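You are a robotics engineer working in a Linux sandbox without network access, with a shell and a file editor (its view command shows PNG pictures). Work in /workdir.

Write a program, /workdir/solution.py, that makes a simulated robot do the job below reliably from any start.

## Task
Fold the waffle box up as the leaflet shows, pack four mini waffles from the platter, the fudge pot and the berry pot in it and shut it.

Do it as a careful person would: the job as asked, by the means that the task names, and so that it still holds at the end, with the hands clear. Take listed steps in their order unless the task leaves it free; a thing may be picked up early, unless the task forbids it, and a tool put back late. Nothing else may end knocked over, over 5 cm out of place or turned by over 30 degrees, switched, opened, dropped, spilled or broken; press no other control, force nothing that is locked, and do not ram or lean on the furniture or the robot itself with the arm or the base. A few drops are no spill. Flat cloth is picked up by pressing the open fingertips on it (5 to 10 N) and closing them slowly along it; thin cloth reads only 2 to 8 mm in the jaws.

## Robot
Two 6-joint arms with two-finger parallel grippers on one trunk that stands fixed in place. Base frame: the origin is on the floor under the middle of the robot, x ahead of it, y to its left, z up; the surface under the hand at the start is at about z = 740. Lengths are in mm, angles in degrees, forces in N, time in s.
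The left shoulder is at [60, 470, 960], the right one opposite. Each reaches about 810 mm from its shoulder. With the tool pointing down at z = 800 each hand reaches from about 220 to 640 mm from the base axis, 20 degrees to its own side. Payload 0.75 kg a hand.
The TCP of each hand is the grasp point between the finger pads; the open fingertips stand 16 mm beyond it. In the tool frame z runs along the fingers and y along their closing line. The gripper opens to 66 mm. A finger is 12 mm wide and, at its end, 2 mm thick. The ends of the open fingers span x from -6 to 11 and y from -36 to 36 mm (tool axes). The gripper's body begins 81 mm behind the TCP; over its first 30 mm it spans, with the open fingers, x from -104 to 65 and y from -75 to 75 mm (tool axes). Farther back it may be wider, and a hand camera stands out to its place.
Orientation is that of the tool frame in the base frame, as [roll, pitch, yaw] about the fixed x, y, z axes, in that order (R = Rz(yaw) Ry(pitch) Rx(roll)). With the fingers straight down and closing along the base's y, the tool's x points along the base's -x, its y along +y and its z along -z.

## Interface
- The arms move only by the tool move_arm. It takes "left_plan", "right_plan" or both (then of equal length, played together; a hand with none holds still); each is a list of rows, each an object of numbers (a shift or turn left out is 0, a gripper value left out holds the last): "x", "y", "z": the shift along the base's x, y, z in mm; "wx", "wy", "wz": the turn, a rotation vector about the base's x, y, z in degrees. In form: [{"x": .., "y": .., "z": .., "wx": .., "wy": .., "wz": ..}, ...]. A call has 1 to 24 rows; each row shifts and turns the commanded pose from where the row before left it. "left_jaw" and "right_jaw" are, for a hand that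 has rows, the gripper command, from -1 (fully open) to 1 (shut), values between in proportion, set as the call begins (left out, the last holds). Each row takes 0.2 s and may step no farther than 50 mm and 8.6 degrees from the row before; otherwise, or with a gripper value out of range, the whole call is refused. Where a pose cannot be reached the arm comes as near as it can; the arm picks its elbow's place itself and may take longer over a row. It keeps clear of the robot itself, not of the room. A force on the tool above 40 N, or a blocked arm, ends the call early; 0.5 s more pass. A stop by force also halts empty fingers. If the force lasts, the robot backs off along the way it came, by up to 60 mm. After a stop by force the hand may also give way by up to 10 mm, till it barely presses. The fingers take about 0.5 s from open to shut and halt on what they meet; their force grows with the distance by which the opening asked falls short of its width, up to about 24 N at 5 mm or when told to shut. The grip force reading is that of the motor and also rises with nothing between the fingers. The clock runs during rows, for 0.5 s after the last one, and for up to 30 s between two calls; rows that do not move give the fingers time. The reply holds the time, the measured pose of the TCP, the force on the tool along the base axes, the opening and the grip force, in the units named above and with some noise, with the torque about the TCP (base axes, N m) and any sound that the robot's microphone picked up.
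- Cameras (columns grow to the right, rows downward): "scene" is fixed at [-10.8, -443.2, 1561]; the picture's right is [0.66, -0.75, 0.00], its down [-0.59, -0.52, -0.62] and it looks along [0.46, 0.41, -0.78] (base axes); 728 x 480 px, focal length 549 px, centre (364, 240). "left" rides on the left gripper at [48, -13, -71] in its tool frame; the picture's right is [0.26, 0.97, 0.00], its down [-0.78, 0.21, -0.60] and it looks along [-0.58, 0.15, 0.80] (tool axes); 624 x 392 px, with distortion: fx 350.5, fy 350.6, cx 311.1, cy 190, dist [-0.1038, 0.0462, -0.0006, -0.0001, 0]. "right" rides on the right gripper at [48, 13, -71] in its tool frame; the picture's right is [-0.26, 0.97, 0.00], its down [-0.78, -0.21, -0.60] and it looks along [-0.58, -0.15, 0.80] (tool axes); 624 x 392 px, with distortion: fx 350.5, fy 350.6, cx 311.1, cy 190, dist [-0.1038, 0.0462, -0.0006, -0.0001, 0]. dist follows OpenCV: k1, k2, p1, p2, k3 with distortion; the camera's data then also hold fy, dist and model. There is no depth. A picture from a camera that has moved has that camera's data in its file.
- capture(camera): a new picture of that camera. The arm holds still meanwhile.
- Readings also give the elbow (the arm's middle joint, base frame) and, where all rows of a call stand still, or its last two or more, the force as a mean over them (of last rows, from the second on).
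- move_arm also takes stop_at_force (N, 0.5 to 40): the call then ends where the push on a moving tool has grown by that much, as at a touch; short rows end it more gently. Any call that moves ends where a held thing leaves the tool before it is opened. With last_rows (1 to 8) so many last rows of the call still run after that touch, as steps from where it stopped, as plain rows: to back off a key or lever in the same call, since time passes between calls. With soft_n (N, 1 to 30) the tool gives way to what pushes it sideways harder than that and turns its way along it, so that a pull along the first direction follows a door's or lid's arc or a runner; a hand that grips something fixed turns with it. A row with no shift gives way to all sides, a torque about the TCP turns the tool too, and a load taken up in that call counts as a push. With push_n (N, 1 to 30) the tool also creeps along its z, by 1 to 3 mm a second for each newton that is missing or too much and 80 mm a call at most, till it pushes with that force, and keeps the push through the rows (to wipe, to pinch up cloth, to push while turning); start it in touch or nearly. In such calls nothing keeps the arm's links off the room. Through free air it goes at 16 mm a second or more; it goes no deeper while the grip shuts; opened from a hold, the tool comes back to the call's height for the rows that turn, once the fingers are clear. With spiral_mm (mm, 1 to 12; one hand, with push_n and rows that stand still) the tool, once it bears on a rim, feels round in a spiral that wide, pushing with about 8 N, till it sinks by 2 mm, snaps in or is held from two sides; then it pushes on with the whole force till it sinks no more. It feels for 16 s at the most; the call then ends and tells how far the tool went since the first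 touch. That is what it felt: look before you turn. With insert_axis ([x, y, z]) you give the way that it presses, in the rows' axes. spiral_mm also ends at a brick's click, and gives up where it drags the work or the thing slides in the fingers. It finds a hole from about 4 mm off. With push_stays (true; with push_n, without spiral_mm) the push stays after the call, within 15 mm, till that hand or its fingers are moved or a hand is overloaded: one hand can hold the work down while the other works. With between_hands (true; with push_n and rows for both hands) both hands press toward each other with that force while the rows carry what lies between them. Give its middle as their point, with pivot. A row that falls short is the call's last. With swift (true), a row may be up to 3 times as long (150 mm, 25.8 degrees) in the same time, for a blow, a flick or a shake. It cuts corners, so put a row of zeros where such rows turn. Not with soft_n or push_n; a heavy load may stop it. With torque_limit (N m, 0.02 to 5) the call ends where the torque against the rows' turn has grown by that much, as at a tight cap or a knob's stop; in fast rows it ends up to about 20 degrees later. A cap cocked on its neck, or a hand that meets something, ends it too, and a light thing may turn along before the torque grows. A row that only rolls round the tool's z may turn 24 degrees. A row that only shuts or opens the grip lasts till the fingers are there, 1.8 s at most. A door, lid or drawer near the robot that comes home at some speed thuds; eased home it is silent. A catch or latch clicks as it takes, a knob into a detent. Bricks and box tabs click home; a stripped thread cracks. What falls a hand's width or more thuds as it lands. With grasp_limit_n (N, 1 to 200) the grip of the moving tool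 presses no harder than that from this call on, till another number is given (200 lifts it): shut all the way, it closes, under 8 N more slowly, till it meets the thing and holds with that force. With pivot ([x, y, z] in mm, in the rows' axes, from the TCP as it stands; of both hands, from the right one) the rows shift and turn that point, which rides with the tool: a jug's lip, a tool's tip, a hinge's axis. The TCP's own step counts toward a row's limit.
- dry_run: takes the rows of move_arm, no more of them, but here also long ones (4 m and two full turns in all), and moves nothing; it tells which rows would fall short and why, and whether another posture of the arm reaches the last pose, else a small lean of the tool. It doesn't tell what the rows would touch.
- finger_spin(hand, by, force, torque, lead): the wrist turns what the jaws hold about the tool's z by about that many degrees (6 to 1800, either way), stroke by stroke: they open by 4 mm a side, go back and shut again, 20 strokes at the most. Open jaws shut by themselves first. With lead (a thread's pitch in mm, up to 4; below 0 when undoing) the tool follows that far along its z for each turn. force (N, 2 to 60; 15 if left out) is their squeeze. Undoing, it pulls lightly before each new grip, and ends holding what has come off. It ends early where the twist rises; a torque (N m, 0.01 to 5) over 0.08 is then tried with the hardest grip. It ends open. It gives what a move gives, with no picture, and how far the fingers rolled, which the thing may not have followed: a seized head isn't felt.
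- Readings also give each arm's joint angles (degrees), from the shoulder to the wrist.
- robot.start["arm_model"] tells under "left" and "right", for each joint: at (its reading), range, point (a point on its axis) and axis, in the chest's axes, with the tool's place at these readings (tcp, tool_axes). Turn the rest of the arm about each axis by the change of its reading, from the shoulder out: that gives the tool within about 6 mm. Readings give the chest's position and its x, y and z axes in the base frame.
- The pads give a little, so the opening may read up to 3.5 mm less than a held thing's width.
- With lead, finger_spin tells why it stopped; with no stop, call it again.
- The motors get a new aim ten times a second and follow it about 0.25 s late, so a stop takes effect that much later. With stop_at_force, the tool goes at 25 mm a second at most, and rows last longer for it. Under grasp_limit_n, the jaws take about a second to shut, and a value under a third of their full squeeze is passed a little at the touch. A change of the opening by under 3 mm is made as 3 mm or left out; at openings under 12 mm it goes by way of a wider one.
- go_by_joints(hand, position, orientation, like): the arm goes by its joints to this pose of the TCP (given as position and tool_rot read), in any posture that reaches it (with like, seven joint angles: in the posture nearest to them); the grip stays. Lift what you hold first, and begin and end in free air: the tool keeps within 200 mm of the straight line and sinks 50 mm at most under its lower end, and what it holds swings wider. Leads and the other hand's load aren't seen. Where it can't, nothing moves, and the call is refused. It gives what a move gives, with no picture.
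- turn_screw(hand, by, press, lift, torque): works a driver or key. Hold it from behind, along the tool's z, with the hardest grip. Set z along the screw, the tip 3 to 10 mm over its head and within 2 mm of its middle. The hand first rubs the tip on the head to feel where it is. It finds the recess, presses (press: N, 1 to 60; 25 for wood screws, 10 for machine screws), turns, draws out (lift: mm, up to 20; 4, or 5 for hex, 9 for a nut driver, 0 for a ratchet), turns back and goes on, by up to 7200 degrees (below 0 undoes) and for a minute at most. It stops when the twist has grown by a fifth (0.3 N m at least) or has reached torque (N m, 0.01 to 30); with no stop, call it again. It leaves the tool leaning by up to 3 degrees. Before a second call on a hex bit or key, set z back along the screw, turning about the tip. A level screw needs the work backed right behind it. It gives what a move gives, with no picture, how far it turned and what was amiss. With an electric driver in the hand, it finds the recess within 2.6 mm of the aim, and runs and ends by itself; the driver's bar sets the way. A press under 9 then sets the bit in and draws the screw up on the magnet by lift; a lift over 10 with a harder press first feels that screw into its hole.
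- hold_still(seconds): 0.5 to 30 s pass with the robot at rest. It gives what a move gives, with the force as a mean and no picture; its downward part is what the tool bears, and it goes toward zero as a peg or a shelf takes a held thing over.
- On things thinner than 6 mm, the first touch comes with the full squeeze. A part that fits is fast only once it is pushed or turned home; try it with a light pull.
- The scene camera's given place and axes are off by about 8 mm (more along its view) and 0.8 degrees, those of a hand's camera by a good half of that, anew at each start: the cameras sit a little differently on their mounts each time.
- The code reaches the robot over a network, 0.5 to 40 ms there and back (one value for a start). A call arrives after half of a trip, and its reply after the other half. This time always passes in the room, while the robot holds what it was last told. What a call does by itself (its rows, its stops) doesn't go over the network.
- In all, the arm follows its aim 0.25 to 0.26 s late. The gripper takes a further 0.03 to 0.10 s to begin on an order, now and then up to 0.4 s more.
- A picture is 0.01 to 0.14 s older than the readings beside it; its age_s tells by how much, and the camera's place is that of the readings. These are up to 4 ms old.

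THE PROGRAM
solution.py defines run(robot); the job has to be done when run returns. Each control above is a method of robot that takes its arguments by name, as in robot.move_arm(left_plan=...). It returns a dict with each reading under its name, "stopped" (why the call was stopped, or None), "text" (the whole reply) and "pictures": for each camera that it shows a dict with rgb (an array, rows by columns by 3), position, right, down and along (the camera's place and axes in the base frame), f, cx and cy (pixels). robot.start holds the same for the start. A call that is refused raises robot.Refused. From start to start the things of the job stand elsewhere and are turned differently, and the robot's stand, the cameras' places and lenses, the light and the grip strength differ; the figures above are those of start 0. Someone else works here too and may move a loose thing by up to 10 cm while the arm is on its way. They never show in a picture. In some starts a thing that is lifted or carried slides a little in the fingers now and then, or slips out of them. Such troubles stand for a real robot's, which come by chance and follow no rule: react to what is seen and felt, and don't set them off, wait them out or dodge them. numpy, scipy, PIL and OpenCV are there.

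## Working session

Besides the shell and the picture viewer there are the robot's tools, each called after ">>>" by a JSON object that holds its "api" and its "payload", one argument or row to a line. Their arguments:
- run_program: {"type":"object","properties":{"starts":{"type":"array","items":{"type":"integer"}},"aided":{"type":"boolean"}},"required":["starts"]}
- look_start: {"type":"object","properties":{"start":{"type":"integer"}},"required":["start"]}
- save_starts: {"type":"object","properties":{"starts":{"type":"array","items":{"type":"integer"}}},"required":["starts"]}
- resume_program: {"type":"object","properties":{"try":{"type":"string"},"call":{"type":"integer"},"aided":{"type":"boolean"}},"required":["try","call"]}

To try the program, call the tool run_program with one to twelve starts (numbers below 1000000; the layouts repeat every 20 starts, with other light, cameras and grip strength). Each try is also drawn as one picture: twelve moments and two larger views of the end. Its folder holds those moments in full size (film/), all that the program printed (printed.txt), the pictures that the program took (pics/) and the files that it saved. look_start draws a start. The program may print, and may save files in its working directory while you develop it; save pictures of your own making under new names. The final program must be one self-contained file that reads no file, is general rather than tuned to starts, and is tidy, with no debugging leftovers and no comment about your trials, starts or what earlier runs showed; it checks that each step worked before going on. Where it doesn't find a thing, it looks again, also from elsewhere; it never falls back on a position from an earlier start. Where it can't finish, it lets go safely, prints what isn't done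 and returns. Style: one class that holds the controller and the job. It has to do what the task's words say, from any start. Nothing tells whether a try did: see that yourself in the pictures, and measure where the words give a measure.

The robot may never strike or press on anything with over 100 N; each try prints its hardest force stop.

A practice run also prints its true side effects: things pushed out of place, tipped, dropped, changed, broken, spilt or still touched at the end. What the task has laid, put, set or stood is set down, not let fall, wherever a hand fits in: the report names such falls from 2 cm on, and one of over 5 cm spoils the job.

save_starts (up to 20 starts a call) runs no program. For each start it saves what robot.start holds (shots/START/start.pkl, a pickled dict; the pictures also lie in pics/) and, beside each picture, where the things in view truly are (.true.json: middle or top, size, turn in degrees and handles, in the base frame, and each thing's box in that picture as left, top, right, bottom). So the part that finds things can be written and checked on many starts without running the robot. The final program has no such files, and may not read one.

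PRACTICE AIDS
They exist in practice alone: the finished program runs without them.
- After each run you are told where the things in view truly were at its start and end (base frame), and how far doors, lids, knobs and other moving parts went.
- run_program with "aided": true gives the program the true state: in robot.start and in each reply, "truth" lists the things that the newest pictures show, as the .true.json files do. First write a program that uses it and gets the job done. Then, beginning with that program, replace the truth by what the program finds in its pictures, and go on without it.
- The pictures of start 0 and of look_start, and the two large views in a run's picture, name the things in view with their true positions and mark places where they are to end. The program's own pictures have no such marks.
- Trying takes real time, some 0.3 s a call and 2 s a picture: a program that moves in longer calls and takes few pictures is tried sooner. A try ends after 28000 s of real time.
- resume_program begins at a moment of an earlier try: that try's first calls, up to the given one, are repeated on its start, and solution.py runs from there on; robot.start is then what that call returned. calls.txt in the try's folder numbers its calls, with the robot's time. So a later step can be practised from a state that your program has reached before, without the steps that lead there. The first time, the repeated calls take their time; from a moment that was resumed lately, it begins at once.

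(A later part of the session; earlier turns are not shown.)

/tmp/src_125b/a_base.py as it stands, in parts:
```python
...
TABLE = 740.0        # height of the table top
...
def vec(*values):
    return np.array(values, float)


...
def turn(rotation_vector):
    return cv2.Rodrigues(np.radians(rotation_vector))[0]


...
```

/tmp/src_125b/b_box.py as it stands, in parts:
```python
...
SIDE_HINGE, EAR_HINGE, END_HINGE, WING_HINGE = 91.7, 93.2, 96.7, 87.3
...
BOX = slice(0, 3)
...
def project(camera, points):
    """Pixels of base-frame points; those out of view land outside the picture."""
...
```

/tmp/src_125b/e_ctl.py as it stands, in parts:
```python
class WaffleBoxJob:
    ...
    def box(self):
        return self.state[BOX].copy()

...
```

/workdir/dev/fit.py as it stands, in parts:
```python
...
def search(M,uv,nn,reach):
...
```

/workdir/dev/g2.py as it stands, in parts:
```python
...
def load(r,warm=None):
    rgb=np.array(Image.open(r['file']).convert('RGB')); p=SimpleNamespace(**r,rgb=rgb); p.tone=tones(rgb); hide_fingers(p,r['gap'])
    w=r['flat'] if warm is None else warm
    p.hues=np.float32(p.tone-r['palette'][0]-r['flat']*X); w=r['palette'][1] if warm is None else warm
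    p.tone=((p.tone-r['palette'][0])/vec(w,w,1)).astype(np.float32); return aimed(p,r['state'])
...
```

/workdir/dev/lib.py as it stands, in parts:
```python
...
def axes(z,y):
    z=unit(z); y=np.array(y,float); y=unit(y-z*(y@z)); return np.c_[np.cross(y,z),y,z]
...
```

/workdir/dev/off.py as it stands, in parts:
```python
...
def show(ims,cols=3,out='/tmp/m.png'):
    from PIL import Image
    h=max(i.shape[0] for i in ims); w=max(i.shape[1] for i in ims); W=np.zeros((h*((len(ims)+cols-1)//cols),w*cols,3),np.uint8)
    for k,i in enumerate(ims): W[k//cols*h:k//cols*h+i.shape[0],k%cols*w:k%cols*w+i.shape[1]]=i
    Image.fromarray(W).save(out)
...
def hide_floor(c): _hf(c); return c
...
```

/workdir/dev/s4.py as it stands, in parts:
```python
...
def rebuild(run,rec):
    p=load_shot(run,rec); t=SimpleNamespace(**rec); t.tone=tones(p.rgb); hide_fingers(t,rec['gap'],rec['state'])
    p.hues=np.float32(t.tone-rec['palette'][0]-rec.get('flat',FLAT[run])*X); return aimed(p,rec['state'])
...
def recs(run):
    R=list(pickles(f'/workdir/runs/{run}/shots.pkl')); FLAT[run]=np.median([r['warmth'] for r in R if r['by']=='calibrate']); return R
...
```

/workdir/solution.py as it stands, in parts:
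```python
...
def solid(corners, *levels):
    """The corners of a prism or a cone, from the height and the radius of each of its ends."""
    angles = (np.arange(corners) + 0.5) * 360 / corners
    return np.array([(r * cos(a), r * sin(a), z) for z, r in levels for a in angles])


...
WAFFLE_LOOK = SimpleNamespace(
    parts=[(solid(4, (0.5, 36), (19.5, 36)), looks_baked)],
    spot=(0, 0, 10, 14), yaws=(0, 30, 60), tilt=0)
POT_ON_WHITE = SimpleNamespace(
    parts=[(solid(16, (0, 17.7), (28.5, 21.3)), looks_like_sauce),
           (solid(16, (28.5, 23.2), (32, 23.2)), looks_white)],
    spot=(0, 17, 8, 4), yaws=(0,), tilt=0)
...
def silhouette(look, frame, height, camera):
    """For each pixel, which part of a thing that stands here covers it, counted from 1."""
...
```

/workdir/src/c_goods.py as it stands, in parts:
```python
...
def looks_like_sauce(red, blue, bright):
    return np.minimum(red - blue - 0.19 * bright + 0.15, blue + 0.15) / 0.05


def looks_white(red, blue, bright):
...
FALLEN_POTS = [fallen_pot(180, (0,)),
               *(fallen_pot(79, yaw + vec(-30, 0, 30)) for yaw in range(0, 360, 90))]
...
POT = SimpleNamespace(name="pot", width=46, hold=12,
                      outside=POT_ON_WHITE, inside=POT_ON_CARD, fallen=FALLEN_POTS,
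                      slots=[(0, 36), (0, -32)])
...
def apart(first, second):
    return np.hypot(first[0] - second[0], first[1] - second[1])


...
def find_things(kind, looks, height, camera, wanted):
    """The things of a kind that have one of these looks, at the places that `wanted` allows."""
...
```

View /tmp/m.png

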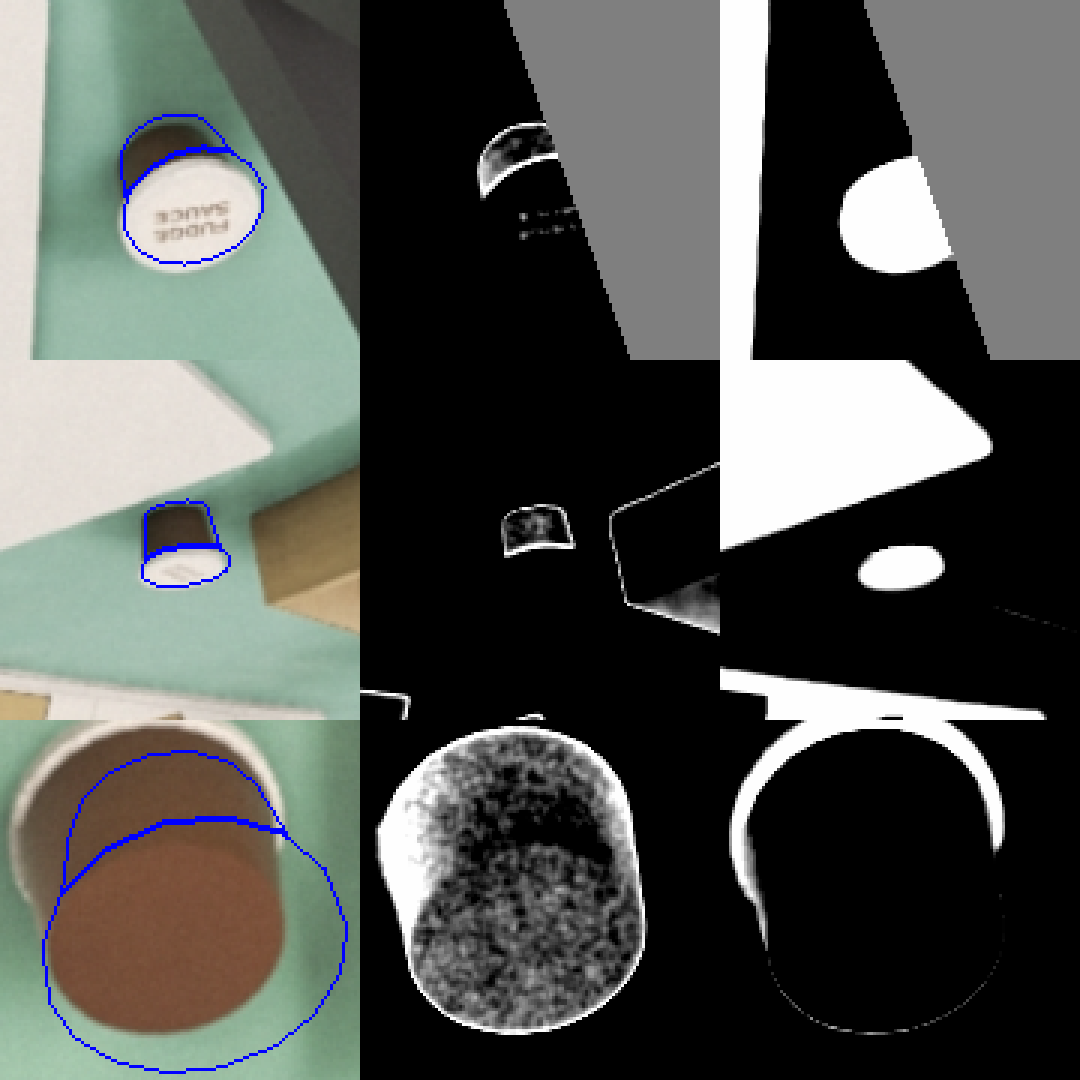

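```bash
cd /workdir && ls runs | sed 's/_start.*//' | uniq -c | tail -12; cat dev/s9.py; cat dev/off.py
```

```text
      3 115
      5 116
      4 117
      4 118
     12 119
      5 120
     12 121
     12 122
      8 123
      8 124
      6 125
     12 126
# all stored survey views of the pot experiments against the truth
__name__='x'; exec(open('/workdir/dev/s4.py').read())
for run in sys.argv[1:]:
    out=[]; t0=time.time()
    for r in recs(run):
        if r['by'] not in('seek','gallery','tell'): continue
        tr=[q for q in r['truth'] if 'pot' in q['name']]
        if not any(q['tilt']>40 for q in tr) and r['eye'][1]>-430: continue
        cam=hide_floor(rebuild(run,r)); box=r['state'][BOX]
        w=lambda g:(np.abs((g[...,:2]-box[:2])@turn(box[2]*Z)[:2,:2]).max(-1)-SIDE_HINGE>20)&(g[...,1]<box[1]+60)
        T=find_things(POT,[POT.outside]+POT.fallen,8,cam,w); s=''
        for t in T:
            m=min(tr,key=lambda q:apart(vec(*q['centre']),t.frame),default=None); d=apart(vec(*m['centre']),t.frame) if m else 999
            if m and m['tilt']<40 and t.look.tilt==0 and d<16: continue
            s+=f" [{'BAD ' if d>16 or abs(m['tilt']-t.look.tilt)>40 else ''}{t.look.tilt}/{m and m['tilt']} d{d:.0f} h{wrap(t.frame[2]):.0f} s{t.score:.0f}]"
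        if s: out.append(f"{r['n']}:{s or ' -'}")
    print(run,'%.0fs'%(time.time()-t0),*out,sep='  ',flush=True)
# offline helpers for the real program
import sys,pickle,json,glob,time
sys.path.insert(0,'/workdir/dev')
import numpy as np
np.set_printoptions(precision=2,suppress=True,linewidth=200)
for f in sorted(glob.glob('/workdir/src/[a-d]_*.py')): exec(compile(open(f).read(),f,'exec'))
def mk(name,raw,joints=None,gap=66,last={}):
    p=SimpleNamespace(name=name,eye=vec(*raw['position']),axes=Rotation.from_matrix(np.column_stack([raw[k] for k in ('right','down','along')])).as_matrix(),focal=vec(raw['f'],raw.get('fy',raw['f'])),centre=vec(raw['cx'],raw['cy']),distortion=vec(*raw.get('dist',(0,)*5)),joints=joints,rgb=raw['rgb'])
    t=p.tone=tones(raw['rgb'])
    if name!='scene': hide_fingers(p,gap,np.zeros(STATE_SIZE))
    table,warm=palette(p,USUAL_PALETTE); p.tone=((t-table)/vec(warm,warm,1)).astype(np.float32); p.warm=warm
    return p
def overlay(p,state,scale=1):
    cam=aimed(p,state); im=p.rgb.copy(); card=posed_card(state)
    if scale!=1: im=cv2.resize(im,None,fx=scale,fy=scale,interpolation=cv2.INTER_CUBIC)
    for u in project(cam,card.rim):
        if abs(u).max()<3000: cv2.circle(im,tuple(int(v) for v in ((u+.5)*scale-.5)*8),6,(255,0,0),-1,cv2.LINE_AA,3)
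    return im
def show(ims,cols=3,out='/tmp/m.png'):
    from PIL import Image
    h=max(i.shape[0] for i in ims); w=max(i.shape[1] for i in ims); W=np.zeros((h*((len(ims)+cols-1)//cols),w*cols,3),np.uint8)
    for k,i in enumerate(ims): W[k//cols*h:k//cols*h+i.shape[0],k%cols*w:k%cols*w+i.shape[1]]=i
    Image.fromarray(W).save(out)
_hf=hide_floor
def hide_floor(c): _hf(c); return c
from PIL import Image
def load_shot(run,rec,files=None):
    """rebuild a picture from a hooks record"""
    fs=files or sorted(glob.glob(f'/workdir/runs/{run}/pics/*_{rec["name"]}.json'))
    lines=[l.split() for l in open(f'/workdir/runs/{run}/calls.txt')]
    caps=[int(l[0]) for l in lines if l[-1]=='capture' and l[0].isdigit()]
    allp=[f for f in sorted(glob.glob(f'/workdir/runs/{run}/pics/*.png'),key=lambda f:int(f.split('/')[-1].split('_')[0])) if not f.split('/')[-1].startswith('000_')]
    f=allp[caps.index(rec['n'])-len(caps)]
    assert rec['name'] in f,(f,rec['name'])
    rgb=np.array(Image.open(f).convert('RGB'))
    p=SimpleNamespace(**rec,rgb=rgb,file=f); p.tone=tones(rgb)
    if p.name!='scene': hide_fingers(p,rec['gap'],rec.get('state',np.zeros(STATE_SIZE)))
    table,warm=rec['palette']; p.tone=((p.tone-table)/vec(warm,warm,1)).astype(np.float32)
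    return p
def pickles(f):
    f=open(f,'rb')
    while True:
        try: yield pickle.load(f)
        except EOFError: return
```

```bash
cd /workdir && grep -n "def tones" -A14 src/b_box.py src/a_base.py | head -30; cat > dev/s12.py <<'E'
# colours of pots, waffles and card in the stored surveys
__name__='x'; exec(open('/workdir/dev/s4.py').read())
rows=[]
for run in sys.argv[1:]:
    R=recs(run); k=0; acc={}
    for r in R:
        if r['by'] not in('seek','pick_up'): continue
        k+=1
        if k>26 and k%3: continue
        cam=rebuild(run,r); box=r['state'][BOX]
        for t in r['truth']:
            if not('pot' in t['name'] or 'mini' in t['name']) or t['tilt']>10: continue
            c=vec(*t['centre'])
            if np.abs((c[:2]-box[:2])@turn(box[2]*Z)[:2,:2]).max()<SIDE_HINGE+15: continue
            pot='pot' in t['name']; h=c[2]-740-(16 if pot else 10)
            if h>12: continue
            look=POT_ON_WHITE if pot else WAFFLE_LOOK
            d=silhouette(look,vec(*c[:2],t['yaw']),h,cam)==1
            if pot:
                m=cv2.dilate(np.uint8(d),np.ones((9,9)))>0
                m&=(cam.hues[...,0]>-0.2)&(cam.hues[...,2]<-0.45); m=cv2.erode(np.uint8(m),np.ones((3,3)))>0
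            else: m=cv2.erode(np.uint8(d),np.ones((15,15)))>0
            v=cam.hues[m]; v=v[~np.isnan(v[:,0])]
            if len(v)>60: acc.setdefault((t['name'][0],'table' if h<4 else 'plat'),[]).append(v[::max(1,len(v)//300)])
    for key,v in sorted(acc.items()):
        v=np.vstack(v); rows.append((run,key,v))
        if key[0]!='b': print(run,*key,len(v),'med',np.median(v,0).round(2),'blue q',np.quantile(v[:,1],[.1,.9,.99]).round(2),flush=True)
pickle.dump(rows,open('/tmp/col_%s.pkl'%sys.argv[1],'wb'))
E
(python3 dev/s12.py $(ls runs | grep ^126_) > /tmp/c1.txt &  python3 dev/s12.py $(ls runs | grep "^119_\|^125_") > /tmp/c2.txt; wait); cat /tmp/c1.txt /tmp/c2.txt
```

```text
src/b_box.py:133:def tones(rgb):
src/b_box.py-134-    """Redness, blueness and brightness of each pixel, as logarithms."""
src/b_box.py-135-    red, green, blue = np.log(cv2.GaussianBlur(rgb.astype(np.float32), (0, 0), 0.7) + 3).T
src/b_box.py-136-    return np.ascontiguousarray(np.stack([red - green, blue - green, (red + green) / 2]).T)
src/b_box.py-137-
src/b_box.py-138-
src/b_box.py-139-def hide_fingers(picture, gap, state):
src/b_box.py-140-    """Blank out the fingers in a hand camera's picture: they mirror the colours around them."""
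src/b_box.py-141-    camera, error = aimed(picture, state), state[ERRORS[picture.name]]
src/b_box.py-142-    arm = linkage(picture.name, picture.joints + error[5:11], error)
src/b_box.py-143-    for side in (-1, 1):
src/b_box.py-144-        corners = [(x, side * (gap / 2 + y), z) for xs, ys, z in FINGER for x in xs for y in ys]
src/b_box.py-145-        pixels = project(camera, arm.tcp + corners @ arm.tool.T).astype(np.int32)
src/b_box.py-146-        cv2.fillConvexPoly(picture.tone, cv2.convexHull(pixels), (np.nan,) * 3)
src/b_box.py-147-
126_start130 f plat 3976 med [ 0.01 -0.05 -0.7 ] blue q [-0.08 -0.03 -0.01]
126_start130 m plat 11853 med [ 0.08 -0.59 -0.02] blue q [-0.68 -0.5   0.02]
126_start130 m table 1402 med [ 0.12 -0.6  -0.16] blue q [-0.77 -0.47 -0.38]
126_start131 f plat 5333 med [ 0.   -0.03 -0.71] blue q [-0.08 -0.    0.02]
126_start131 m plat 15227 med [ 0.13 -0.61 -0.04] blue q [-0.71 -0.52 -0.46]
126_start132 f plat 3363 med [ 0.01 -0.05 -0.68] blue q [-0.08 -0.02 -0.01]
126_start132 m plat 11980 med [ 0.09 -0.57 -0.01] blue q [-0.66 -0.45 -0.01]
126_start133 f plat 6905 med [ 0.01 -0.07 -0.73] blue q [-0.09 -0.04 -0.02]
126_start133 m plat 15814 med [ 0.08 -0.61 -0.01] blue q [-0.71 -0.49  0.05]
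126_start134 f plat 7860 med [-0.02 -0.05 -0.76] blue q [-0.07 -0.03 -0.  ]
126_start134 m plat 11929 med [ 0.09 -0.59 -0.03] blue q [-0.67 -0.48  0.08]
126_start135 f plat 8320 med [ 0.04 -0.07 -0.71] blue q [-0.09 -0.05 -0.02]
126_start135 m plat 11734 med [ 0.07 -0.59 -0.  ] blue q [-0.68 -0.42  0.08]
126_start136 f plat 5154 med [ 0.04 -0.06 -0.72] blue q [-0.09 -0.04 -0.02]
126_start136 f table 989 med [-0.04 -0.19 -1.08] blue q [-0.22 -0.16 -0.13]
126_start136 m plat 13538 med [ 0.09 -0.59 -0.01] blue q [-0.68 -0.49 -0.38]
126_start136 m table 1082 med [ 0.07 -0.59 -0.14] blue q [-0.75 -0.46 -0.28]
126_start137 f plat 8498 med [-0.02 -0.05 -0.69] blue q [-0.08 -0.02 -0.  ]
126_start137 m plat 14121 med [ 0.1  -0.6  -0.01] blue q [-0.72 -0.5  -0.11]
126_start138 f plat 2935 med [-0.02 -0.04 -0.74] blue q [-0.07 -0.02 -0.  ]
126_start138 m plat 11652 med [ 0.09 -0.6  -0.03] blue q [-0.69 -0.53 -0.46]
126_start139 f plat 5193 med [ 0.01 -0.05 -0.76] blue q [-0.08 -0.03 -0.01]
126_start139 m plat 14701 med [ 0.12 -0.59 -0.01] blue q [-0.69 -0.5  -0.44]
126_start140 f plat 3462 med [ 0.04 -0.06 -0.73] blue q [-0.09 -0.03 -0.  ]
126_start140 m plat 11733 med [ 0.13 -0.6   0.01] blue q [-0.71 -0.51 -0.44]
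126_start141 f plat 4707 med [-0.03 -0.05 -0.77] blue q [-0.08 -0.03 -0.01]
126_start141 m plat 15001 med [ 0.06 -0.6  -0.  ] blue q [-0.69 -0.49  0.04]
119_start113 f plat 3523 med [-0.01 -0.03 -0.67] blue q [-0.07 -0.    0.02]
119_start113 m plat 11672 med [ 0.1  -0.6  -0.05] blue q [-0.7  -0.5  -0.02]
119_start114 f plat 4118 med [ 0.01 -0.06 -0.76] blue q [-0.09 -0.03  0.  ]
119_start114 m plat 13683 med [ 0.1 -0.6 -0. ] blue q [-0.7  -0.5   0.06]
119_start119 f plat 3611 med [-0.01 -0.04 -0.77] blue q [-0.06 -0.02  0.  ]
119_start119 m plat 11662 med [ 0.11 -0.59 -0.03] blue q [-0.68 -0.51 -0.38]
119_start120 f plat 3406 med [ 0.01 -0.04 -0.76] blue q [-0.08 -0.02  0.  ]
119_start120 m plat 11745 med [ 0.11 -0.6   0.01] blue q [-0.69 -0.52 -0.45]
119_start124 f plat 3338 med [-0.05 -0.05 -0.78] blue q [-0.08 -0.02  0.  ]
119_start124 m plat 12017 med [ 0.07 -0.6  -0.03] blue q [-0.71 -0.51 -0.44]
119_start125 f plat 3463 med [-0.03 -0.01 -0.75] blue q [-0.05  0.02  0.04]
119_start125 m plat 11585 med [ 0.12 -0.58 -0.02] blue q [-0.69 -0.51 -0.44]
119_start126 f plat 2703 med [-0.01 -0.04 -0.72] blue q [-0.08 -0.01  0.01]
119_start126 m plat 11773 med [ 0.1  -0.59 -0.01] blue q [-0.68 -0.52 -0.45]
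119_start127 f plat 3581 med [ 0.03 -0.05 -0.72] blue q [-0.07 -0.02 -0.01]
119_start127 m plat 11734 med [ 0.11 -0.59 -0.02] blue q [-0.67 -0.5   0.03]
119_start128 f plat 5488 med [-0.06 -0.03 -0.82] blue q [-0.07 -0.01  0.  ]
119_start128 m plat 13204 med [ 0.09 -0.6   0.01] blue q [-0.71 -0.5  -0.41]
119_start129 f plat 2643 med [ 0.02 -0.04 -0.71] blue q [-0.08 -0.02  0.  ]
119_start129 m plat 11459 med [ 0.08 -0.57  0.04] blue q [-0.65 -0.49 -0.41]
125_start0 f plat 2930 med [ 0.01 -0.05 -0.76] blue q [-0.07 -0.03 -0.01]
125_start0 f table 195 med [-0.18 -0.18 -1.11] blue q [-0.2  -0.17 -0.16]
125_start0 m plat 11930 med [ 0.11 -0.59  0.  ] blue q [-0.67 -0.51 -0.45]
125_start0 m table 7399 med [ 0.07 -0.6  -0.02] blue q [-0.67 -0.49 -0.02]
125_start1 f plat 3020 med [-0.03 -0.02 -0.75] blue q [-0.05 -0.    0.01]
125_start1 m plat 11849 med [ 0.09 -0.57 -0.  ] blue q [-0.64 -0.48  0.03]
125_start1 m table 10533 med [ 0.06 -0.57  0.01] blue q [-0.63 -0.49 -0.43]
125_start11 f plat 2916 med [ 0.   -0.03 -0.67] blue q [-0.06 -0.01  0.01]
125_start11 f table 307 med [-0.06 -0.14 -0.89] blue q [-0.16 -0.12 -0.1 ]
125_start11 m plat 11812 med [ 0.11 -0.58  0.  ] blue q [-0.66 -0.49 -0.43]
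125_start11 m table 8904 med [ 0.08 -0.57  0.08] blue q [-0.64 -0.48 -0.41]
125_start2 f plat 3737 med [-0.02 -0.04 -0.75] blue q [-0.08 -0.02 -0.  ]
125_start2 f table 340 med [-0.07 -0.19 -0.98] blue q [-0.23 -0.15 -0.13]
125_start2 m plat 11656 med [ 0.09 -0.59 -0.02] blue q [-0.69 -0.49 -0.  ]
125_start2 m table 12068 med [ 0.06 -0.61 -0.  ] blue q [-0.69 -0.51 -0.42]
125_start5 f plat 5309 med [ 0.03 -0.05 -0.77] blue q [-0.08 -0.03 -0.01]
125_start5 f table 992 med [-0.02 -0.18 -0.9 ] blue q [-0.29 -0.14 -0.11]
125_start5 m plat 14488 med [ 0.13 -0.61 -0.04] blue q [-0.71 -0.53 -0.46]
125_start5 m table 8563 med [ 0.15 -0.63 -0.06] blue q [-0.69 -0.53 -0.46]
125_start7 f plat 2919 med [ 0.01 -0.02 -0.73] blue q [-0.06  0.01  0.03]
125_start7 f table 2694 med [-0.09 -0.14 -0.98] blue q [-0.17 -0.11 -0.08]
125_start7 m plat 11543 med [ 0.15 -0.57  0.01] blue q [-0.66 -0.49  0.04]
125_start7 m table 10668 med [ 0.12 -0.6  -0.04] blue q [-0.68 -0.49 -0.01]
```

```bash
cd /workdir && cat > dev/s13.py <<'E'
__name__='x'; exec(open('/workdir/dev/s4.py').read())
rows=sum((pickle.load(open(f,'rb')) for f in glob.glob('/tmp/col_*.pkl')),[])
S={}
for run,key,v in rows: S.setdefault(key,[]).append(v)
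card=[]; ud=[]
for run in ['126_start130','126_start136','126_start139','125_start5','125_start7','126_start133']:
    k=0
    for r in recs(run):
        if r['by'] not in('seek','pick_up'): continue
        k+=1
        fall=[t for t in r['truth'] if 'fudge' in t['name'] and t['tilt']>60 and t['centre'][2]<764]
        if k%3 and not fall: continue
        cam=hide_floor(rebuild(run,r)); box=r['state'][BOX]
        P=vec(*box[:2],TABLE)+np.array([(x,y,z) for x in(-88,88) for y in (-96,90) for z in(3,50)])@turn(-box[2]*Z)
        if ((P-cam.eye)@cam.axes[:,2]).min()>30:
            m=cv2.fillConvexPoly(np.zeros(cam.hues.shape[:2],np.uint8),cv2.convexHull(np.int32(project(cam,P))),1)
            m=cv2.erode(m,np.ones((9,9)))>0; v=cam.hues[m]; v=v[~np.isnan(v[:,0])]
            if len(v): card.append(v[::max(1,len(v)//400)])
        for t in fall:
            c=vec(*t['centre'])
            if np.abs((c[:2]-box[:2])@turn(box[2]*Z)[:2,:2]).max()<SIDE_HINGE+15: continue
            P=c+solid(12,(-8,12),(8,12))
            m=cv2.fillConvexPoly(np.zeros(cam.hues.shape[:2],np.uint8),cv2.convexHull(np.int32(project(cam,P))),1)>0
            m&=(cam.hues[...,0]>-0.2)&(cam.hues[...,2]<-0.3); v=cam.hues[m]
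            if len(v): ud.append(v[::max(1,len(v)//200)])
S['card',0]=card; S['fallen',0]=ud
cols={('card',0):(150,150,150),('m','plat'):(255,200,0),('b','plat'):(255,0,255),('b','table'):(255,120,255),('f','plat'):(0,0,255),('f','table'):(0,200,0),('fallen',0):(255,0,0)}
ims=[]
for ax in (2,0):
    im=np.full((700,800,3),255,np.uint8)
    for g in np.arange(-1.6,.61,.2): x=int((g+1.7)*330); cv2.line(im,(x,0),(x,700),(225,)*3); cv2.putText(im,'%.1f'%g,(x-12,690),0,.4,(0,0,0))
    for g in np.arange(-.8,.31,.1): y=int((.35-g)*580); cv2.line(im,(0,y),(800,y),(225,)*3); cv2.putText(im,'%.1f'%g,(2,y),0,.4,(0,0,0))
    for key,c in cols.items():
        v=np.vstack(S[key]); v=v[::max(1,len(v)//(25000 if key[0]=='card' else 4000))]
        x=np.int32((v[:,ax]+1.7)*330).clip(0,799); y=np.int32((.35-v[:,1])*580).clip(0,699); im[y,x]=c
    ims.append(im)
show(ims,2)
E
python3 dev/s13.py
```

```text
(no output)
```

View /tmp/m.png

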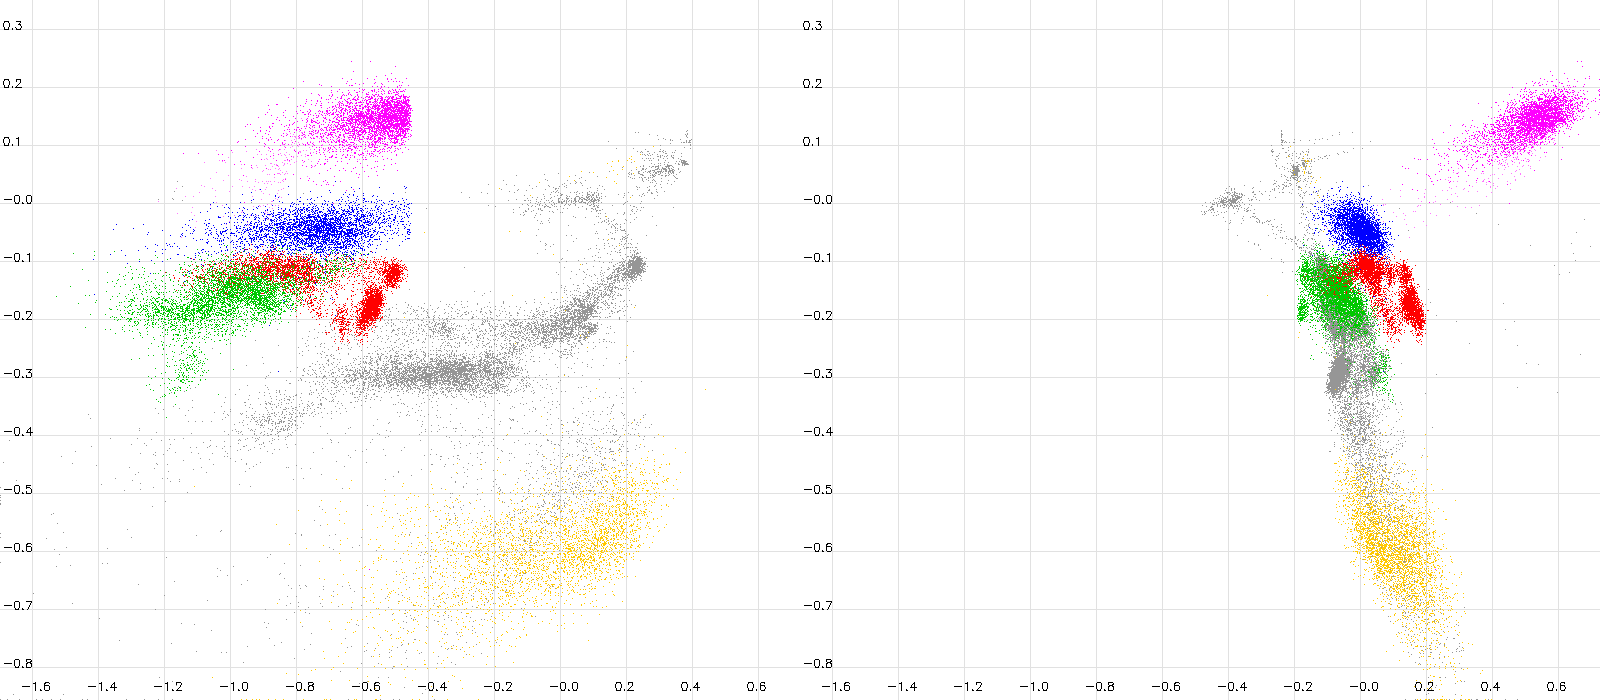

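```bash
cd /workdir && cp -r src /tmp/src_126 && python3 - <<'E'
p='src/c_goods.py'; s=open(p).read()
s=s.replace("""    return np.minimum(red - blue - 0.19 * bright + 0.15, blue + 0.15) / 0.05
""","""    return np.minimum(red - blue - 0.19 * bright + 0.15,
                      blue + 0.4 * red - 0.2 * bright + 0.1) / 0.05
""")
open(p,'w').write(s)
E
cat > dev/s14.py <<'E'
# old against new sauce test, on stored surveys
__name__='x'; exec(open('/workdir/dev/s4.py').read())
new=looks_like_sauce; old=lambda red,blue,bright:np.minimum(red - blue - 0.19 * bright + 0.15, blue + 0.15) / 0.05
def use(f):
    for l in [POT_ON_WHITE]+FALLEN_POTS: l.parts[0]=(l.parts[0][0],f)
for run in sys.argv[1:]:
    out=[]; t0=time.time(); D=[]; seen=set(); n=0
    for r in recs(run):
        if r['by']!='seek': continue
        key=(tuple(np.int32(r['eye']/25)),tuple(int(q['centre'][0]/8) for q in r['truth'] if 'pot' in q['name'] or 'mini' in q['name']))
        if key in seen: continue
        seen.add(key); n+=1
        tr=[q for q in r['truth'] if 'pot' in q['name']]; fallen=not run.startswith('119')
        cam=hide_floor(rebuild(run,r)); box=r['state'][BOX]
        w=lambda g:(np.abs((g[...,:2]-box[:2])@turn(box[2]*Z)[:2,:2]).max(-1)-SIDE_HINGE>20)&(g[...,1]<box[1]+60)
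        S=[];TT=[]
        for f in (old,new):
            use(f); T=find_things(POT,[POT.outside]+POT.fallen*fallen,8,cam,w); s=[]; TT.append(T)
            for t in T:
                m=min(tr,key=lambda q:apart(vec(*q['centre']),t.frame),default=None); d=apart(vec(*m['centre']),t.frame) if m else 999
                s.append(f"BAD{t.look.tilt}/{m and m['tilt']}d{d:.0f}" if d>18 or abs(m['tilt']-t.look.tilt)>40 else m['name'][0]+str(t.look.tilt))
            S.append(sorted(s))
        if S[0]!=S[1] or 'BAD' in str(S): out.append(f"{r['n']}:{','.join(S[0])}->{','.join(S[1])}")
        else: D+=[min(apart(a.frame,b.frame) for b in TT[1]) for a in TT[0]]
    print(run,n,'%.0fs'%(time.time()-t0),'shift mean %.2f max %.1f'%(np.mean(D),np.max(D)),*out,sep='  ',flush=True)
E
(timeout 560 python3 dev/s14.py $(ls runs | grep ^126_) > /tmp/c1.txt &  timeout 560 python3 dev/s14.py $(ls runs | grep "^119_\|^125_") > /tmp/c2.txt; wait); cat /tmp/c1.txt /tmp/c2.txt
```

```text
126_start130  17  43s  shift mean 0.11 max 1.6  906:->f180  910:f180->
126_start131  16  18s  shift mean 0.00 max 0.0
126_start132  10  26s  shift mean 0.00 max 0.0
126_start133  9  48s  shift mean 0.04 max 0.7
126_start134  14  25s  shift mean 0.00 max 0.0
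126_start135  16  35s  shift mean 0.00 max 0.0
126_start136  21  33s  shift mean 0.00 max 0.0  937:->f0  939:->f0  943:->f0  949:->f0
126_start137  16  57s  shift mean 0.00 max 0.0
126_start138  19  11s  shift mean 0.00 max 0.0
126_start139  6  10s  shift mean 0.00 max 0.0
126_start140  16  28s  shift mean 0.00 max 0.0
126_start141  9  13s  shift mean 0.00 max 0.0  885:BAD0/0d20->BAD0/0d20
numpy/_core/fromnumeric.py:3860: RuntimeWarning: Mean of empty slice.
  return _methods._mean(a, axis=axis, dtype=dtype,
numpy/_core/_methods.py:144: RuntimeWarning: invalid value encountered in scalar divide
  ret = ret.dtype.type(ret / rcount)
Traceback (most recent call last):
  File "/workdir/dev/s14.py", line 25, in <module>
    print(run,n,'%.0fs'%(time.time()-t0),'shift mean %.2f max %.1f'%(np.mean(D),np.max(D)),*out,sep='  ',flush=True)
                                                                                ~~~~~~^^^
ValueError: zero-size array to reduction operation maximum which has no identity
```

```bash
cd /workdir && grep -n "STOP" -B14 -A8 runs/126_start136/trace.txt | cut -c1-150 | head -50; for r in 130 131 132 133 134 135; do grep "roll_inner_wall:138[4-8]" runs/126_start$r/trace.txt | tail -5 | cut -c1-130; echo; done
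```

```text
298-    #314 roll_inner_wall:1369 r 0.8,-52.7,48.6 1.0,-102.8,40.2 g 50.8 0 F -2,-5,3 lag -1,2,3
299-    #315 roll_inner_wall:1373 r 0.9,-51.3,42.4 0.8,-101.9,37.4 g 50.8 1 F -1,-4,4 lag -1,2,3
300-    #316 roll_inner_wall:1375 r 0.7,-49.6,43.1 0.7,-100.1,38.2 g 50.8 0 F -1,-0,0 lag -1,1,2
301-    #317 roll_inner_wall:1373 r 0.8,-52.1,35.2 0.9,-99.7,33.7 g 47.7 0 F -2,-5,5 lag -1,1,2
302-    #318 roll_inner_wall:1375 r 0.4,-51.6,35.8 0.2,-99.8,34.5 g 48.2 1 F 3,6,2 lag -0,0,1
303-    #319 roll_inner_wall:1373 r 0.2,-52.8,27.8 0.3,-100.8,27.9 g 48.0 0 F -2,-4,5 lag -0,-0,2
304-    #320 roll_inner_wall:1373 r -0.4,-56.3,21.8 -0.1,-99.4,21.8 g 43.1 0 F -0,1,5 lag 0,-1,2
305-    #321 roll_inner_wall:1375 r -1.4,-57.6,21.9 -1.4,-101.2,22.1 g 43.6 2 F 2,5,-1 lag 1,0,2
306-    #322 roll_inner_wall:1373 r -2.4,-62.1,15.6 -2.3,-101.0,15.8 g 38.9 2 F 1,2,4 lag 2,-0,3
307-    #323 roll_inner_wall:1375 r -2.5,-62.4,15.2 -2.3,-101.6,15.4 g 39.2 2 F 3,9,-1 lag 2,0,4
308-    #324 roll_inner_wall:1373 r -2.4,-66.7,14.0 -2.2,-99.0,14.0 g 32.3 2 F 2,6,1 lag 2,-1,2
309-    #325 roll_inner_wall:1375 r -2.4,-67.0,13.8 -2.1,-99.1,13.8 g 32.1 2 F 1,7,-0 lag 2,-1,2
310-    #326 roll_inner_wall:1373 r -2.1,-71.3,12.1 -2.0,-99.0,12.0 g 27.7 2 F 1,7,0 lag 2,-1,1
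311-    #327 roll_inner_wall:1375 r -1.8,-71.3,14.0 -1.7,-99.0,14.1 g 27.7 1 F -1,0,-2 lag 2,-1,-1
312:  #328 STOP stopped in row 3 (right hand): the held thing left the tool; the commanded pose 
313-    #330 roll_inner_wall:1377 r 1.0,-72.7,9.6 1.0,-98.9,9.6 g 26.2 3 F -1,-2,5 lag -1,-0,0
314-    #331 roll_inner_wall:1378 r 1.2,-81.6,11.0 1.2,-98.5,10.8 g 16.9 20 F 2,7,-3 lag -1,-3,-1
315-    #332 roll_inner_wall:1380 r 1.5,-89.8,10.9 g 8.4 21 F -4,-7,4 lag -1,1,-1
316-    #333 roll_inner_wall:1384 r 1.5,-89.6,10.9 g 8.8 13 F -4,-7,3 lag -1,1,-1
317-  #334 HEARD click, click
318-    #334 roll_inner_wall:1384 r 1.5,-89.5,10.7 g 8.8 8 F -3,-7,4 lag -1,1,-1
319-    #335 roll_inner_wall:1384 r 1.5,-89.3,10.7 g 9.0 5 F -2,-4,6 lag -2,1,-1
320-    #336 roll_inner_wall:1384 r 1.7,-89.2,10.4 1.7,-98.4,10.5 g 9.2 2 F -2,-4,4 lag -2,1,-0
321-    #337 roll_inner_wall:1384 r 1.8,-89.2,10.3 1.8,-98.4,10.4 g 9.2 3 F -1,-3,3 lag -2,1,-0
322-    #338 roll_inner_wall:1385 r 0.8,-89.4,3.3 0.8,-98.9,3.3 g 9.5 4 F 0,1,5 lag -1,1,5
323:  #339 STOP stopped in row 1 (right hand): the force on the tool passed its limit at 40 N (t
324-    #341 roll_inner_wall:1386 r 1.0,-84.4,3.0 1.0,-113.0,3.5 g 28.6 0 F -1,-3,1 lag -0,0,-0
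325-ERR roll_inner_wall:1386 move:934 follow:927 play:1932 play:907 carry_on:862 stopped in row 1 (right hand): the force on the tool passed its limit
326-    #342 <lambda>:1800 r 1.1,-84.3,3.1 1.1,-112.9,3.6 g 28.6 0 F -1,-3,0 lag -0,0,-0
327-    #343 <lambda>:1801 r 1.3,-76.9,3.8 1.3,-119.6,4.7 g 42.7 0 F -1,-3,-1 lag -0,-0,-1
328-    #344 <lambda>:1802 r 2.0,-76.3,71.5 2.1,-119.0,72.4 g 42.7 0 F 1,1,-3 lag -1,0,1
329-    #345 <lambda>:1803 r 1.0,-75.5,197.9 1.3,-118.2,198.9 g 42.7 0 F 1,2,-2 lag 0,-0,2
330-    #346 park:974 r 19.0,-420.9,230.7 44.3,-481.5,230.7 g 65.6 0 F 4,1,0 lag -1,0,-1
331-    #347 <lambda>:1800 l -33.7,51.2,6.1 32.3,50.8,5.8 g 66.0 0 F 0,0,0 lag -0,0,-1
    #320 roll_inner_wall:1384 r -0.5,-88.4,9.3 g 8.4 25 F -2,-2,1 lag 0,-1,1
    #321 roll_inner_wall:1384 r -0.5,-88.4,9.3 g 8.4 26 F -2,-4,2 lag 0,-1,1
    #322 roll_inner_wall:1385 r -0.5,-88.2,9.0 g 8.4 25 F -1,-1,16 lag 0,-1,-1
    #323 roll_inner_wall:1386 r -1.3,-79.6,2.0 -1.2,-112.3,2.4 g 32.7 0 F -0,-2,12 lag 1,3,6
    #324 roll_inner_wall:1387 r 2.4,-76.6,78.7 2.3,-109.8,78.9 g 33.2 0 F -0,1,-3 lag -2,2,1

    #308 roll_inner_wall:1384 r 0.0,-87.8,13.0 0.0,-97.1,13.0 g 9.3 4 F -2,-2,5 lag -0,-1,-3
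    #309 roll_inner_wall:1384 r -0.0,-88.1,12.7 -0.1,-97.4,12.7 g 9.3 5 F -1,-2,6 lag 0,-0,-3
    #310 roll_inner_wall:1385 r -0.8,-88.1,5.3 -0.8,-97.4,5.2 g 9.3 3 F 2,5,5 lag 1,-0,3
    #311 roll_inner_wall:1386 r -0.9,-76.0,5.0 -0.9,-109.3,4.9 g 33.3 0 F 1,2,0 lag 1,-1,3
    #312 roll_inner_wall:1387 r -1.5,-76.7,77.2 -1.5,-110.0,77.3 g 33.3 0 F 1,1,-2 lag 1,2,3

    #326 roll_inner_wall:1384 r -0.3,-88.7,11.6 -0.2,-97.8,11.6 g 9.1 4 F -1,-3,4 lag 0,0,-2
    #327 roll_inner_wall:1384 r -0.3,-88.7,11.5 -0.2,-97.8,11.5 g 9.1 4 F -2,-3,5 lag 0,0,-1
    #328 roll_inner_wall:1385 r -1.7,-88.6,4.7 -1.7,-98.1,4.6 g 9.5 3 F 2,6,4 lag 2,0,3
    #329 roll_inner_wall:1386 r -2.4,-82.4,2.2 -2.1,-114.3,2.7 g 31.9 0 F -1,-4,10 lag 2,5,6
    #330 roll_inner_wall:1387 r -1.6,-76.7,79.0 -1.5,-109.2,79.0 g 32.5 0 F 0,1,-2 lag 2,1,1

    #302 roll_inner_wall:1384 r -0.9,-88.0,11.2 -0.8,-97.1,11.2 g 9.1 3 F -3,-4,3 lag 1,-1,-1
    #303 roll_inner_wall:1384 r -0.9,-87.9,11.1 -0.9,-97.0,11.1 g 9.1 4 F -3,-4,3 lag 1,-1,-1
    #304 roll_inner_wall:1385 r -1.5,-87.6,4.1 -1.4,-97.0,4.0 g 9.4 2 F 2,7,4 lag 1,-1,4
    #305 roll_inner_wall:1386 r -0.9,-82.3,3.0 -0.7,-114.7,3.4 g 32.4 0 F -2,-4,13 lag 1,5,5
    #306 roll_inner_wall:1387 r 1.6,-77.2,77.9 1.6,-110.6,78.1 g 33.4 0 F 0,2,-3 lag -2,2,2

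    #315 roll_inner_wall:1384 r -0.0,-88.8,11.3 0.0,-97.9,11.4 g 9.1 4 F -0,0,4 lag 0,0,-1
    #316 roll_inner_wall:1384 r -0.0,-88.8,11.3 0.0,-97.9,11.4 g 9.1 4 F 1,0,4 lag 0,0,-1
    #317 roll_inner_wall:1385 r -0.8,-88.8,6.3 -0.8,-98.2,6.3 g 9.4 3 F -0,2,5 lag 1,0,2
    #318 roll_inner_wall:1386 r -1.1,-80.3,3.7 -0.9,-113.1,4.1 g 32.8 0 F -1,-2,11 lag 1,4,4
    #319 roll_inner_wall:1387 r 1.5,-76.0,80.6 1.6,-109.4,80.8 g 33.4 0 F 1,0,-3 lag -2,1,-1

    #310 roll_inner_wall:1384 r -1.2,-87.7,13.4 -1.2,-96.9,13.4 g 9.2 4 F -3,-3,4 lag 1,-1,-3
    #311 roll_inner_wall:1384 r -1.1,-87.7,13.3 -1.1,-96.9,13.3 g 9.2 3 F -2,-4,4 lag 1,-1,-3
    #312 roll_inner_wall:1385 r -2.1,-87.5,5.7 -2.1,-96.9,5.6 g 9.4 4 F 1,3,5 lag 2,-1,2
    #313 roll_inner_wall:1386 r -2.0,-81.5,3.1 -1.9,-113.7,3.8 g 32.2 0 F -2,-5,13 lag 2,4,5
    #314 roll_inner_wall:1387 r 0.2,-74.0,79.8 0.3,-107.4,79.9 g 33.4 0 F 1,-0,-2 lag -0,-1,0
```

```bash
cd /workdir && sed -i 's/out=\[\]; t0=time.time(); D=\[\]/out=[]; t0=time.time(); D=[0]/' dev/s14.py && (timeout 500 python3 dev/s14.py $(ls runs | grep ^119_) > /tmp/c1.txt &  timeout 500 python3 dev/s14.py $(ls runs | grep "^125_") > /tmp/c2.txt; wait); cat /tmp/c1.txt /tmp/c2.txt
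```

```text
119_start102  0  0s  shift mean 0.00 max 0.0
119_start113  6  1s  shift mean 0.00 max 0.0
119_start114  7  1s  shift mean 0.00 max 0.0
119_start119  6  1s  shift mean 0.00 max 0.0
119_start120  6  1s  shift mean 0.00 max 0.0
119_start121  0  0s  shift mean 0.00 max 0.0
119_start124  6  1s  shift mean 0.00 max 0.0
119_start125  6  1s  shift mean 0.00 max 0.0
119_start126  6  1s  shift mean 0.00 max 0.0
119_start127  6  1s  shift mean 0.00 max 0.0
119_start128  7  1s  shift mean 0.00 max 0.0
119_start129  6  1s  shift mean 0.00 max 0.0
125_start0  11  35s  shift mean 0.00 max 0.0  523:b0->b0,f0
125_start1  12  42s  shift mean 0.00 max 0.0
125_start11  13  48s  shift mean 0.00 max 0.0  524:b79->b79,f0  577:b79->b79,f0  737:b79->b79,f0
125_start2  16  50s  shift mean 0.00 max 0.0  699:b79->b79,f0
125_start5  18  70s  shift mean 0.00 max 0.0  434:b79->b79,f0  505:b79->b79,f0  540:b79->b79,f0  577:->f0  967:b0->b0,f0
125_start7  21  115s  shift mean 0.00 max 0.0  500:b79->b79,f0
```

```bash
cd /workdir && for r in runs/126_start* runs/119_start* runs/125_start*; do python3 - $r <<'E'
import sys,re
L=open(sys.argv[1]+'/trace.txt').read().splitlines()
R=[(i,l) for i,l in enumerate(L) if 'roll_inner_wall:' in l and 'ERR' not in l]
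if R:
    out=[]
    for i,l in enumerate(L):
        if 'HEARD' in l and 'click' in l:
            nxt=next(x for x in L[i+1:] if 'HEARD' not in x); m=re.search(r'(\w+):(\d+)',nxt)
            out.append((l.count('click'),int(m.group(2))-int(re.search(r':(\d+)',R[0][1]).group(1)) if m else nxt[:30]))
    print(sys.argv[1][5:],out)
E
done; grep -n "def roll_inner_wall" -A48 solution.py | sed -n '9,48p' | cut -c1-110 | awk '{print}' | sed -n '1,1p;21,27p;32,36p'
```

```text
126_start130 [(2, 32)]
126_start131 [(2, 21)]
126_start132 [(2, 32)]
126_start133 [(2, 22)]
126_start134 [(2, 21)]
126_start135 [(2, 21)]
126_start136 [(2, 21)]
126_start137 [(2, 22)]
126_start138 [(2, 22)]
126_start139 [(2, 22)]
126_start140 [(2, 32)]
126_start141 [(2, 22)]
119_start102 []
119_start113 [(2, 22)]
119_start114 [(2, 21)]
119_start119 [(2, 22)]
119_start120 [(2, 32)]
119_start121 []
119_start124 [(2, 22)]
119_start125 [(2, 21)]
119_start126 [(2, 22)]
119_start127 [(2, 22)]
119_start128 [(2, 22)]
119_start129 [(2, 21)]
1362-        self.hold_floor()
1382-                break
1383-        for grip in (12, 8, 5, 3, 2):
1384-            self.move(RIGHT, gap=SHUT, grip=grip, rows=8)
1385-        self.move(RIGHT, outer(-98.2, 8, 10), push=-8 * Z, rows=5)
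1386-        self.move(RIGHT, gap=33, rows=10)
1387-        self.move(RIGHT, outer(-108, 20, 33), outer(-108, 80, 33), push=0 * Z, grip=FULL_GRIP)
1388-
1393-        self.settle(RIGHT)
1394-        self.move(RIGHT, on_top(57), speed=3)
1395-        self.move(RIGHT, on_top(55), push=-15 * Z, rows=5)
1396-        self.lift_off(RIGHT, 45)
1397-        if "click" not in self.sounds:
```

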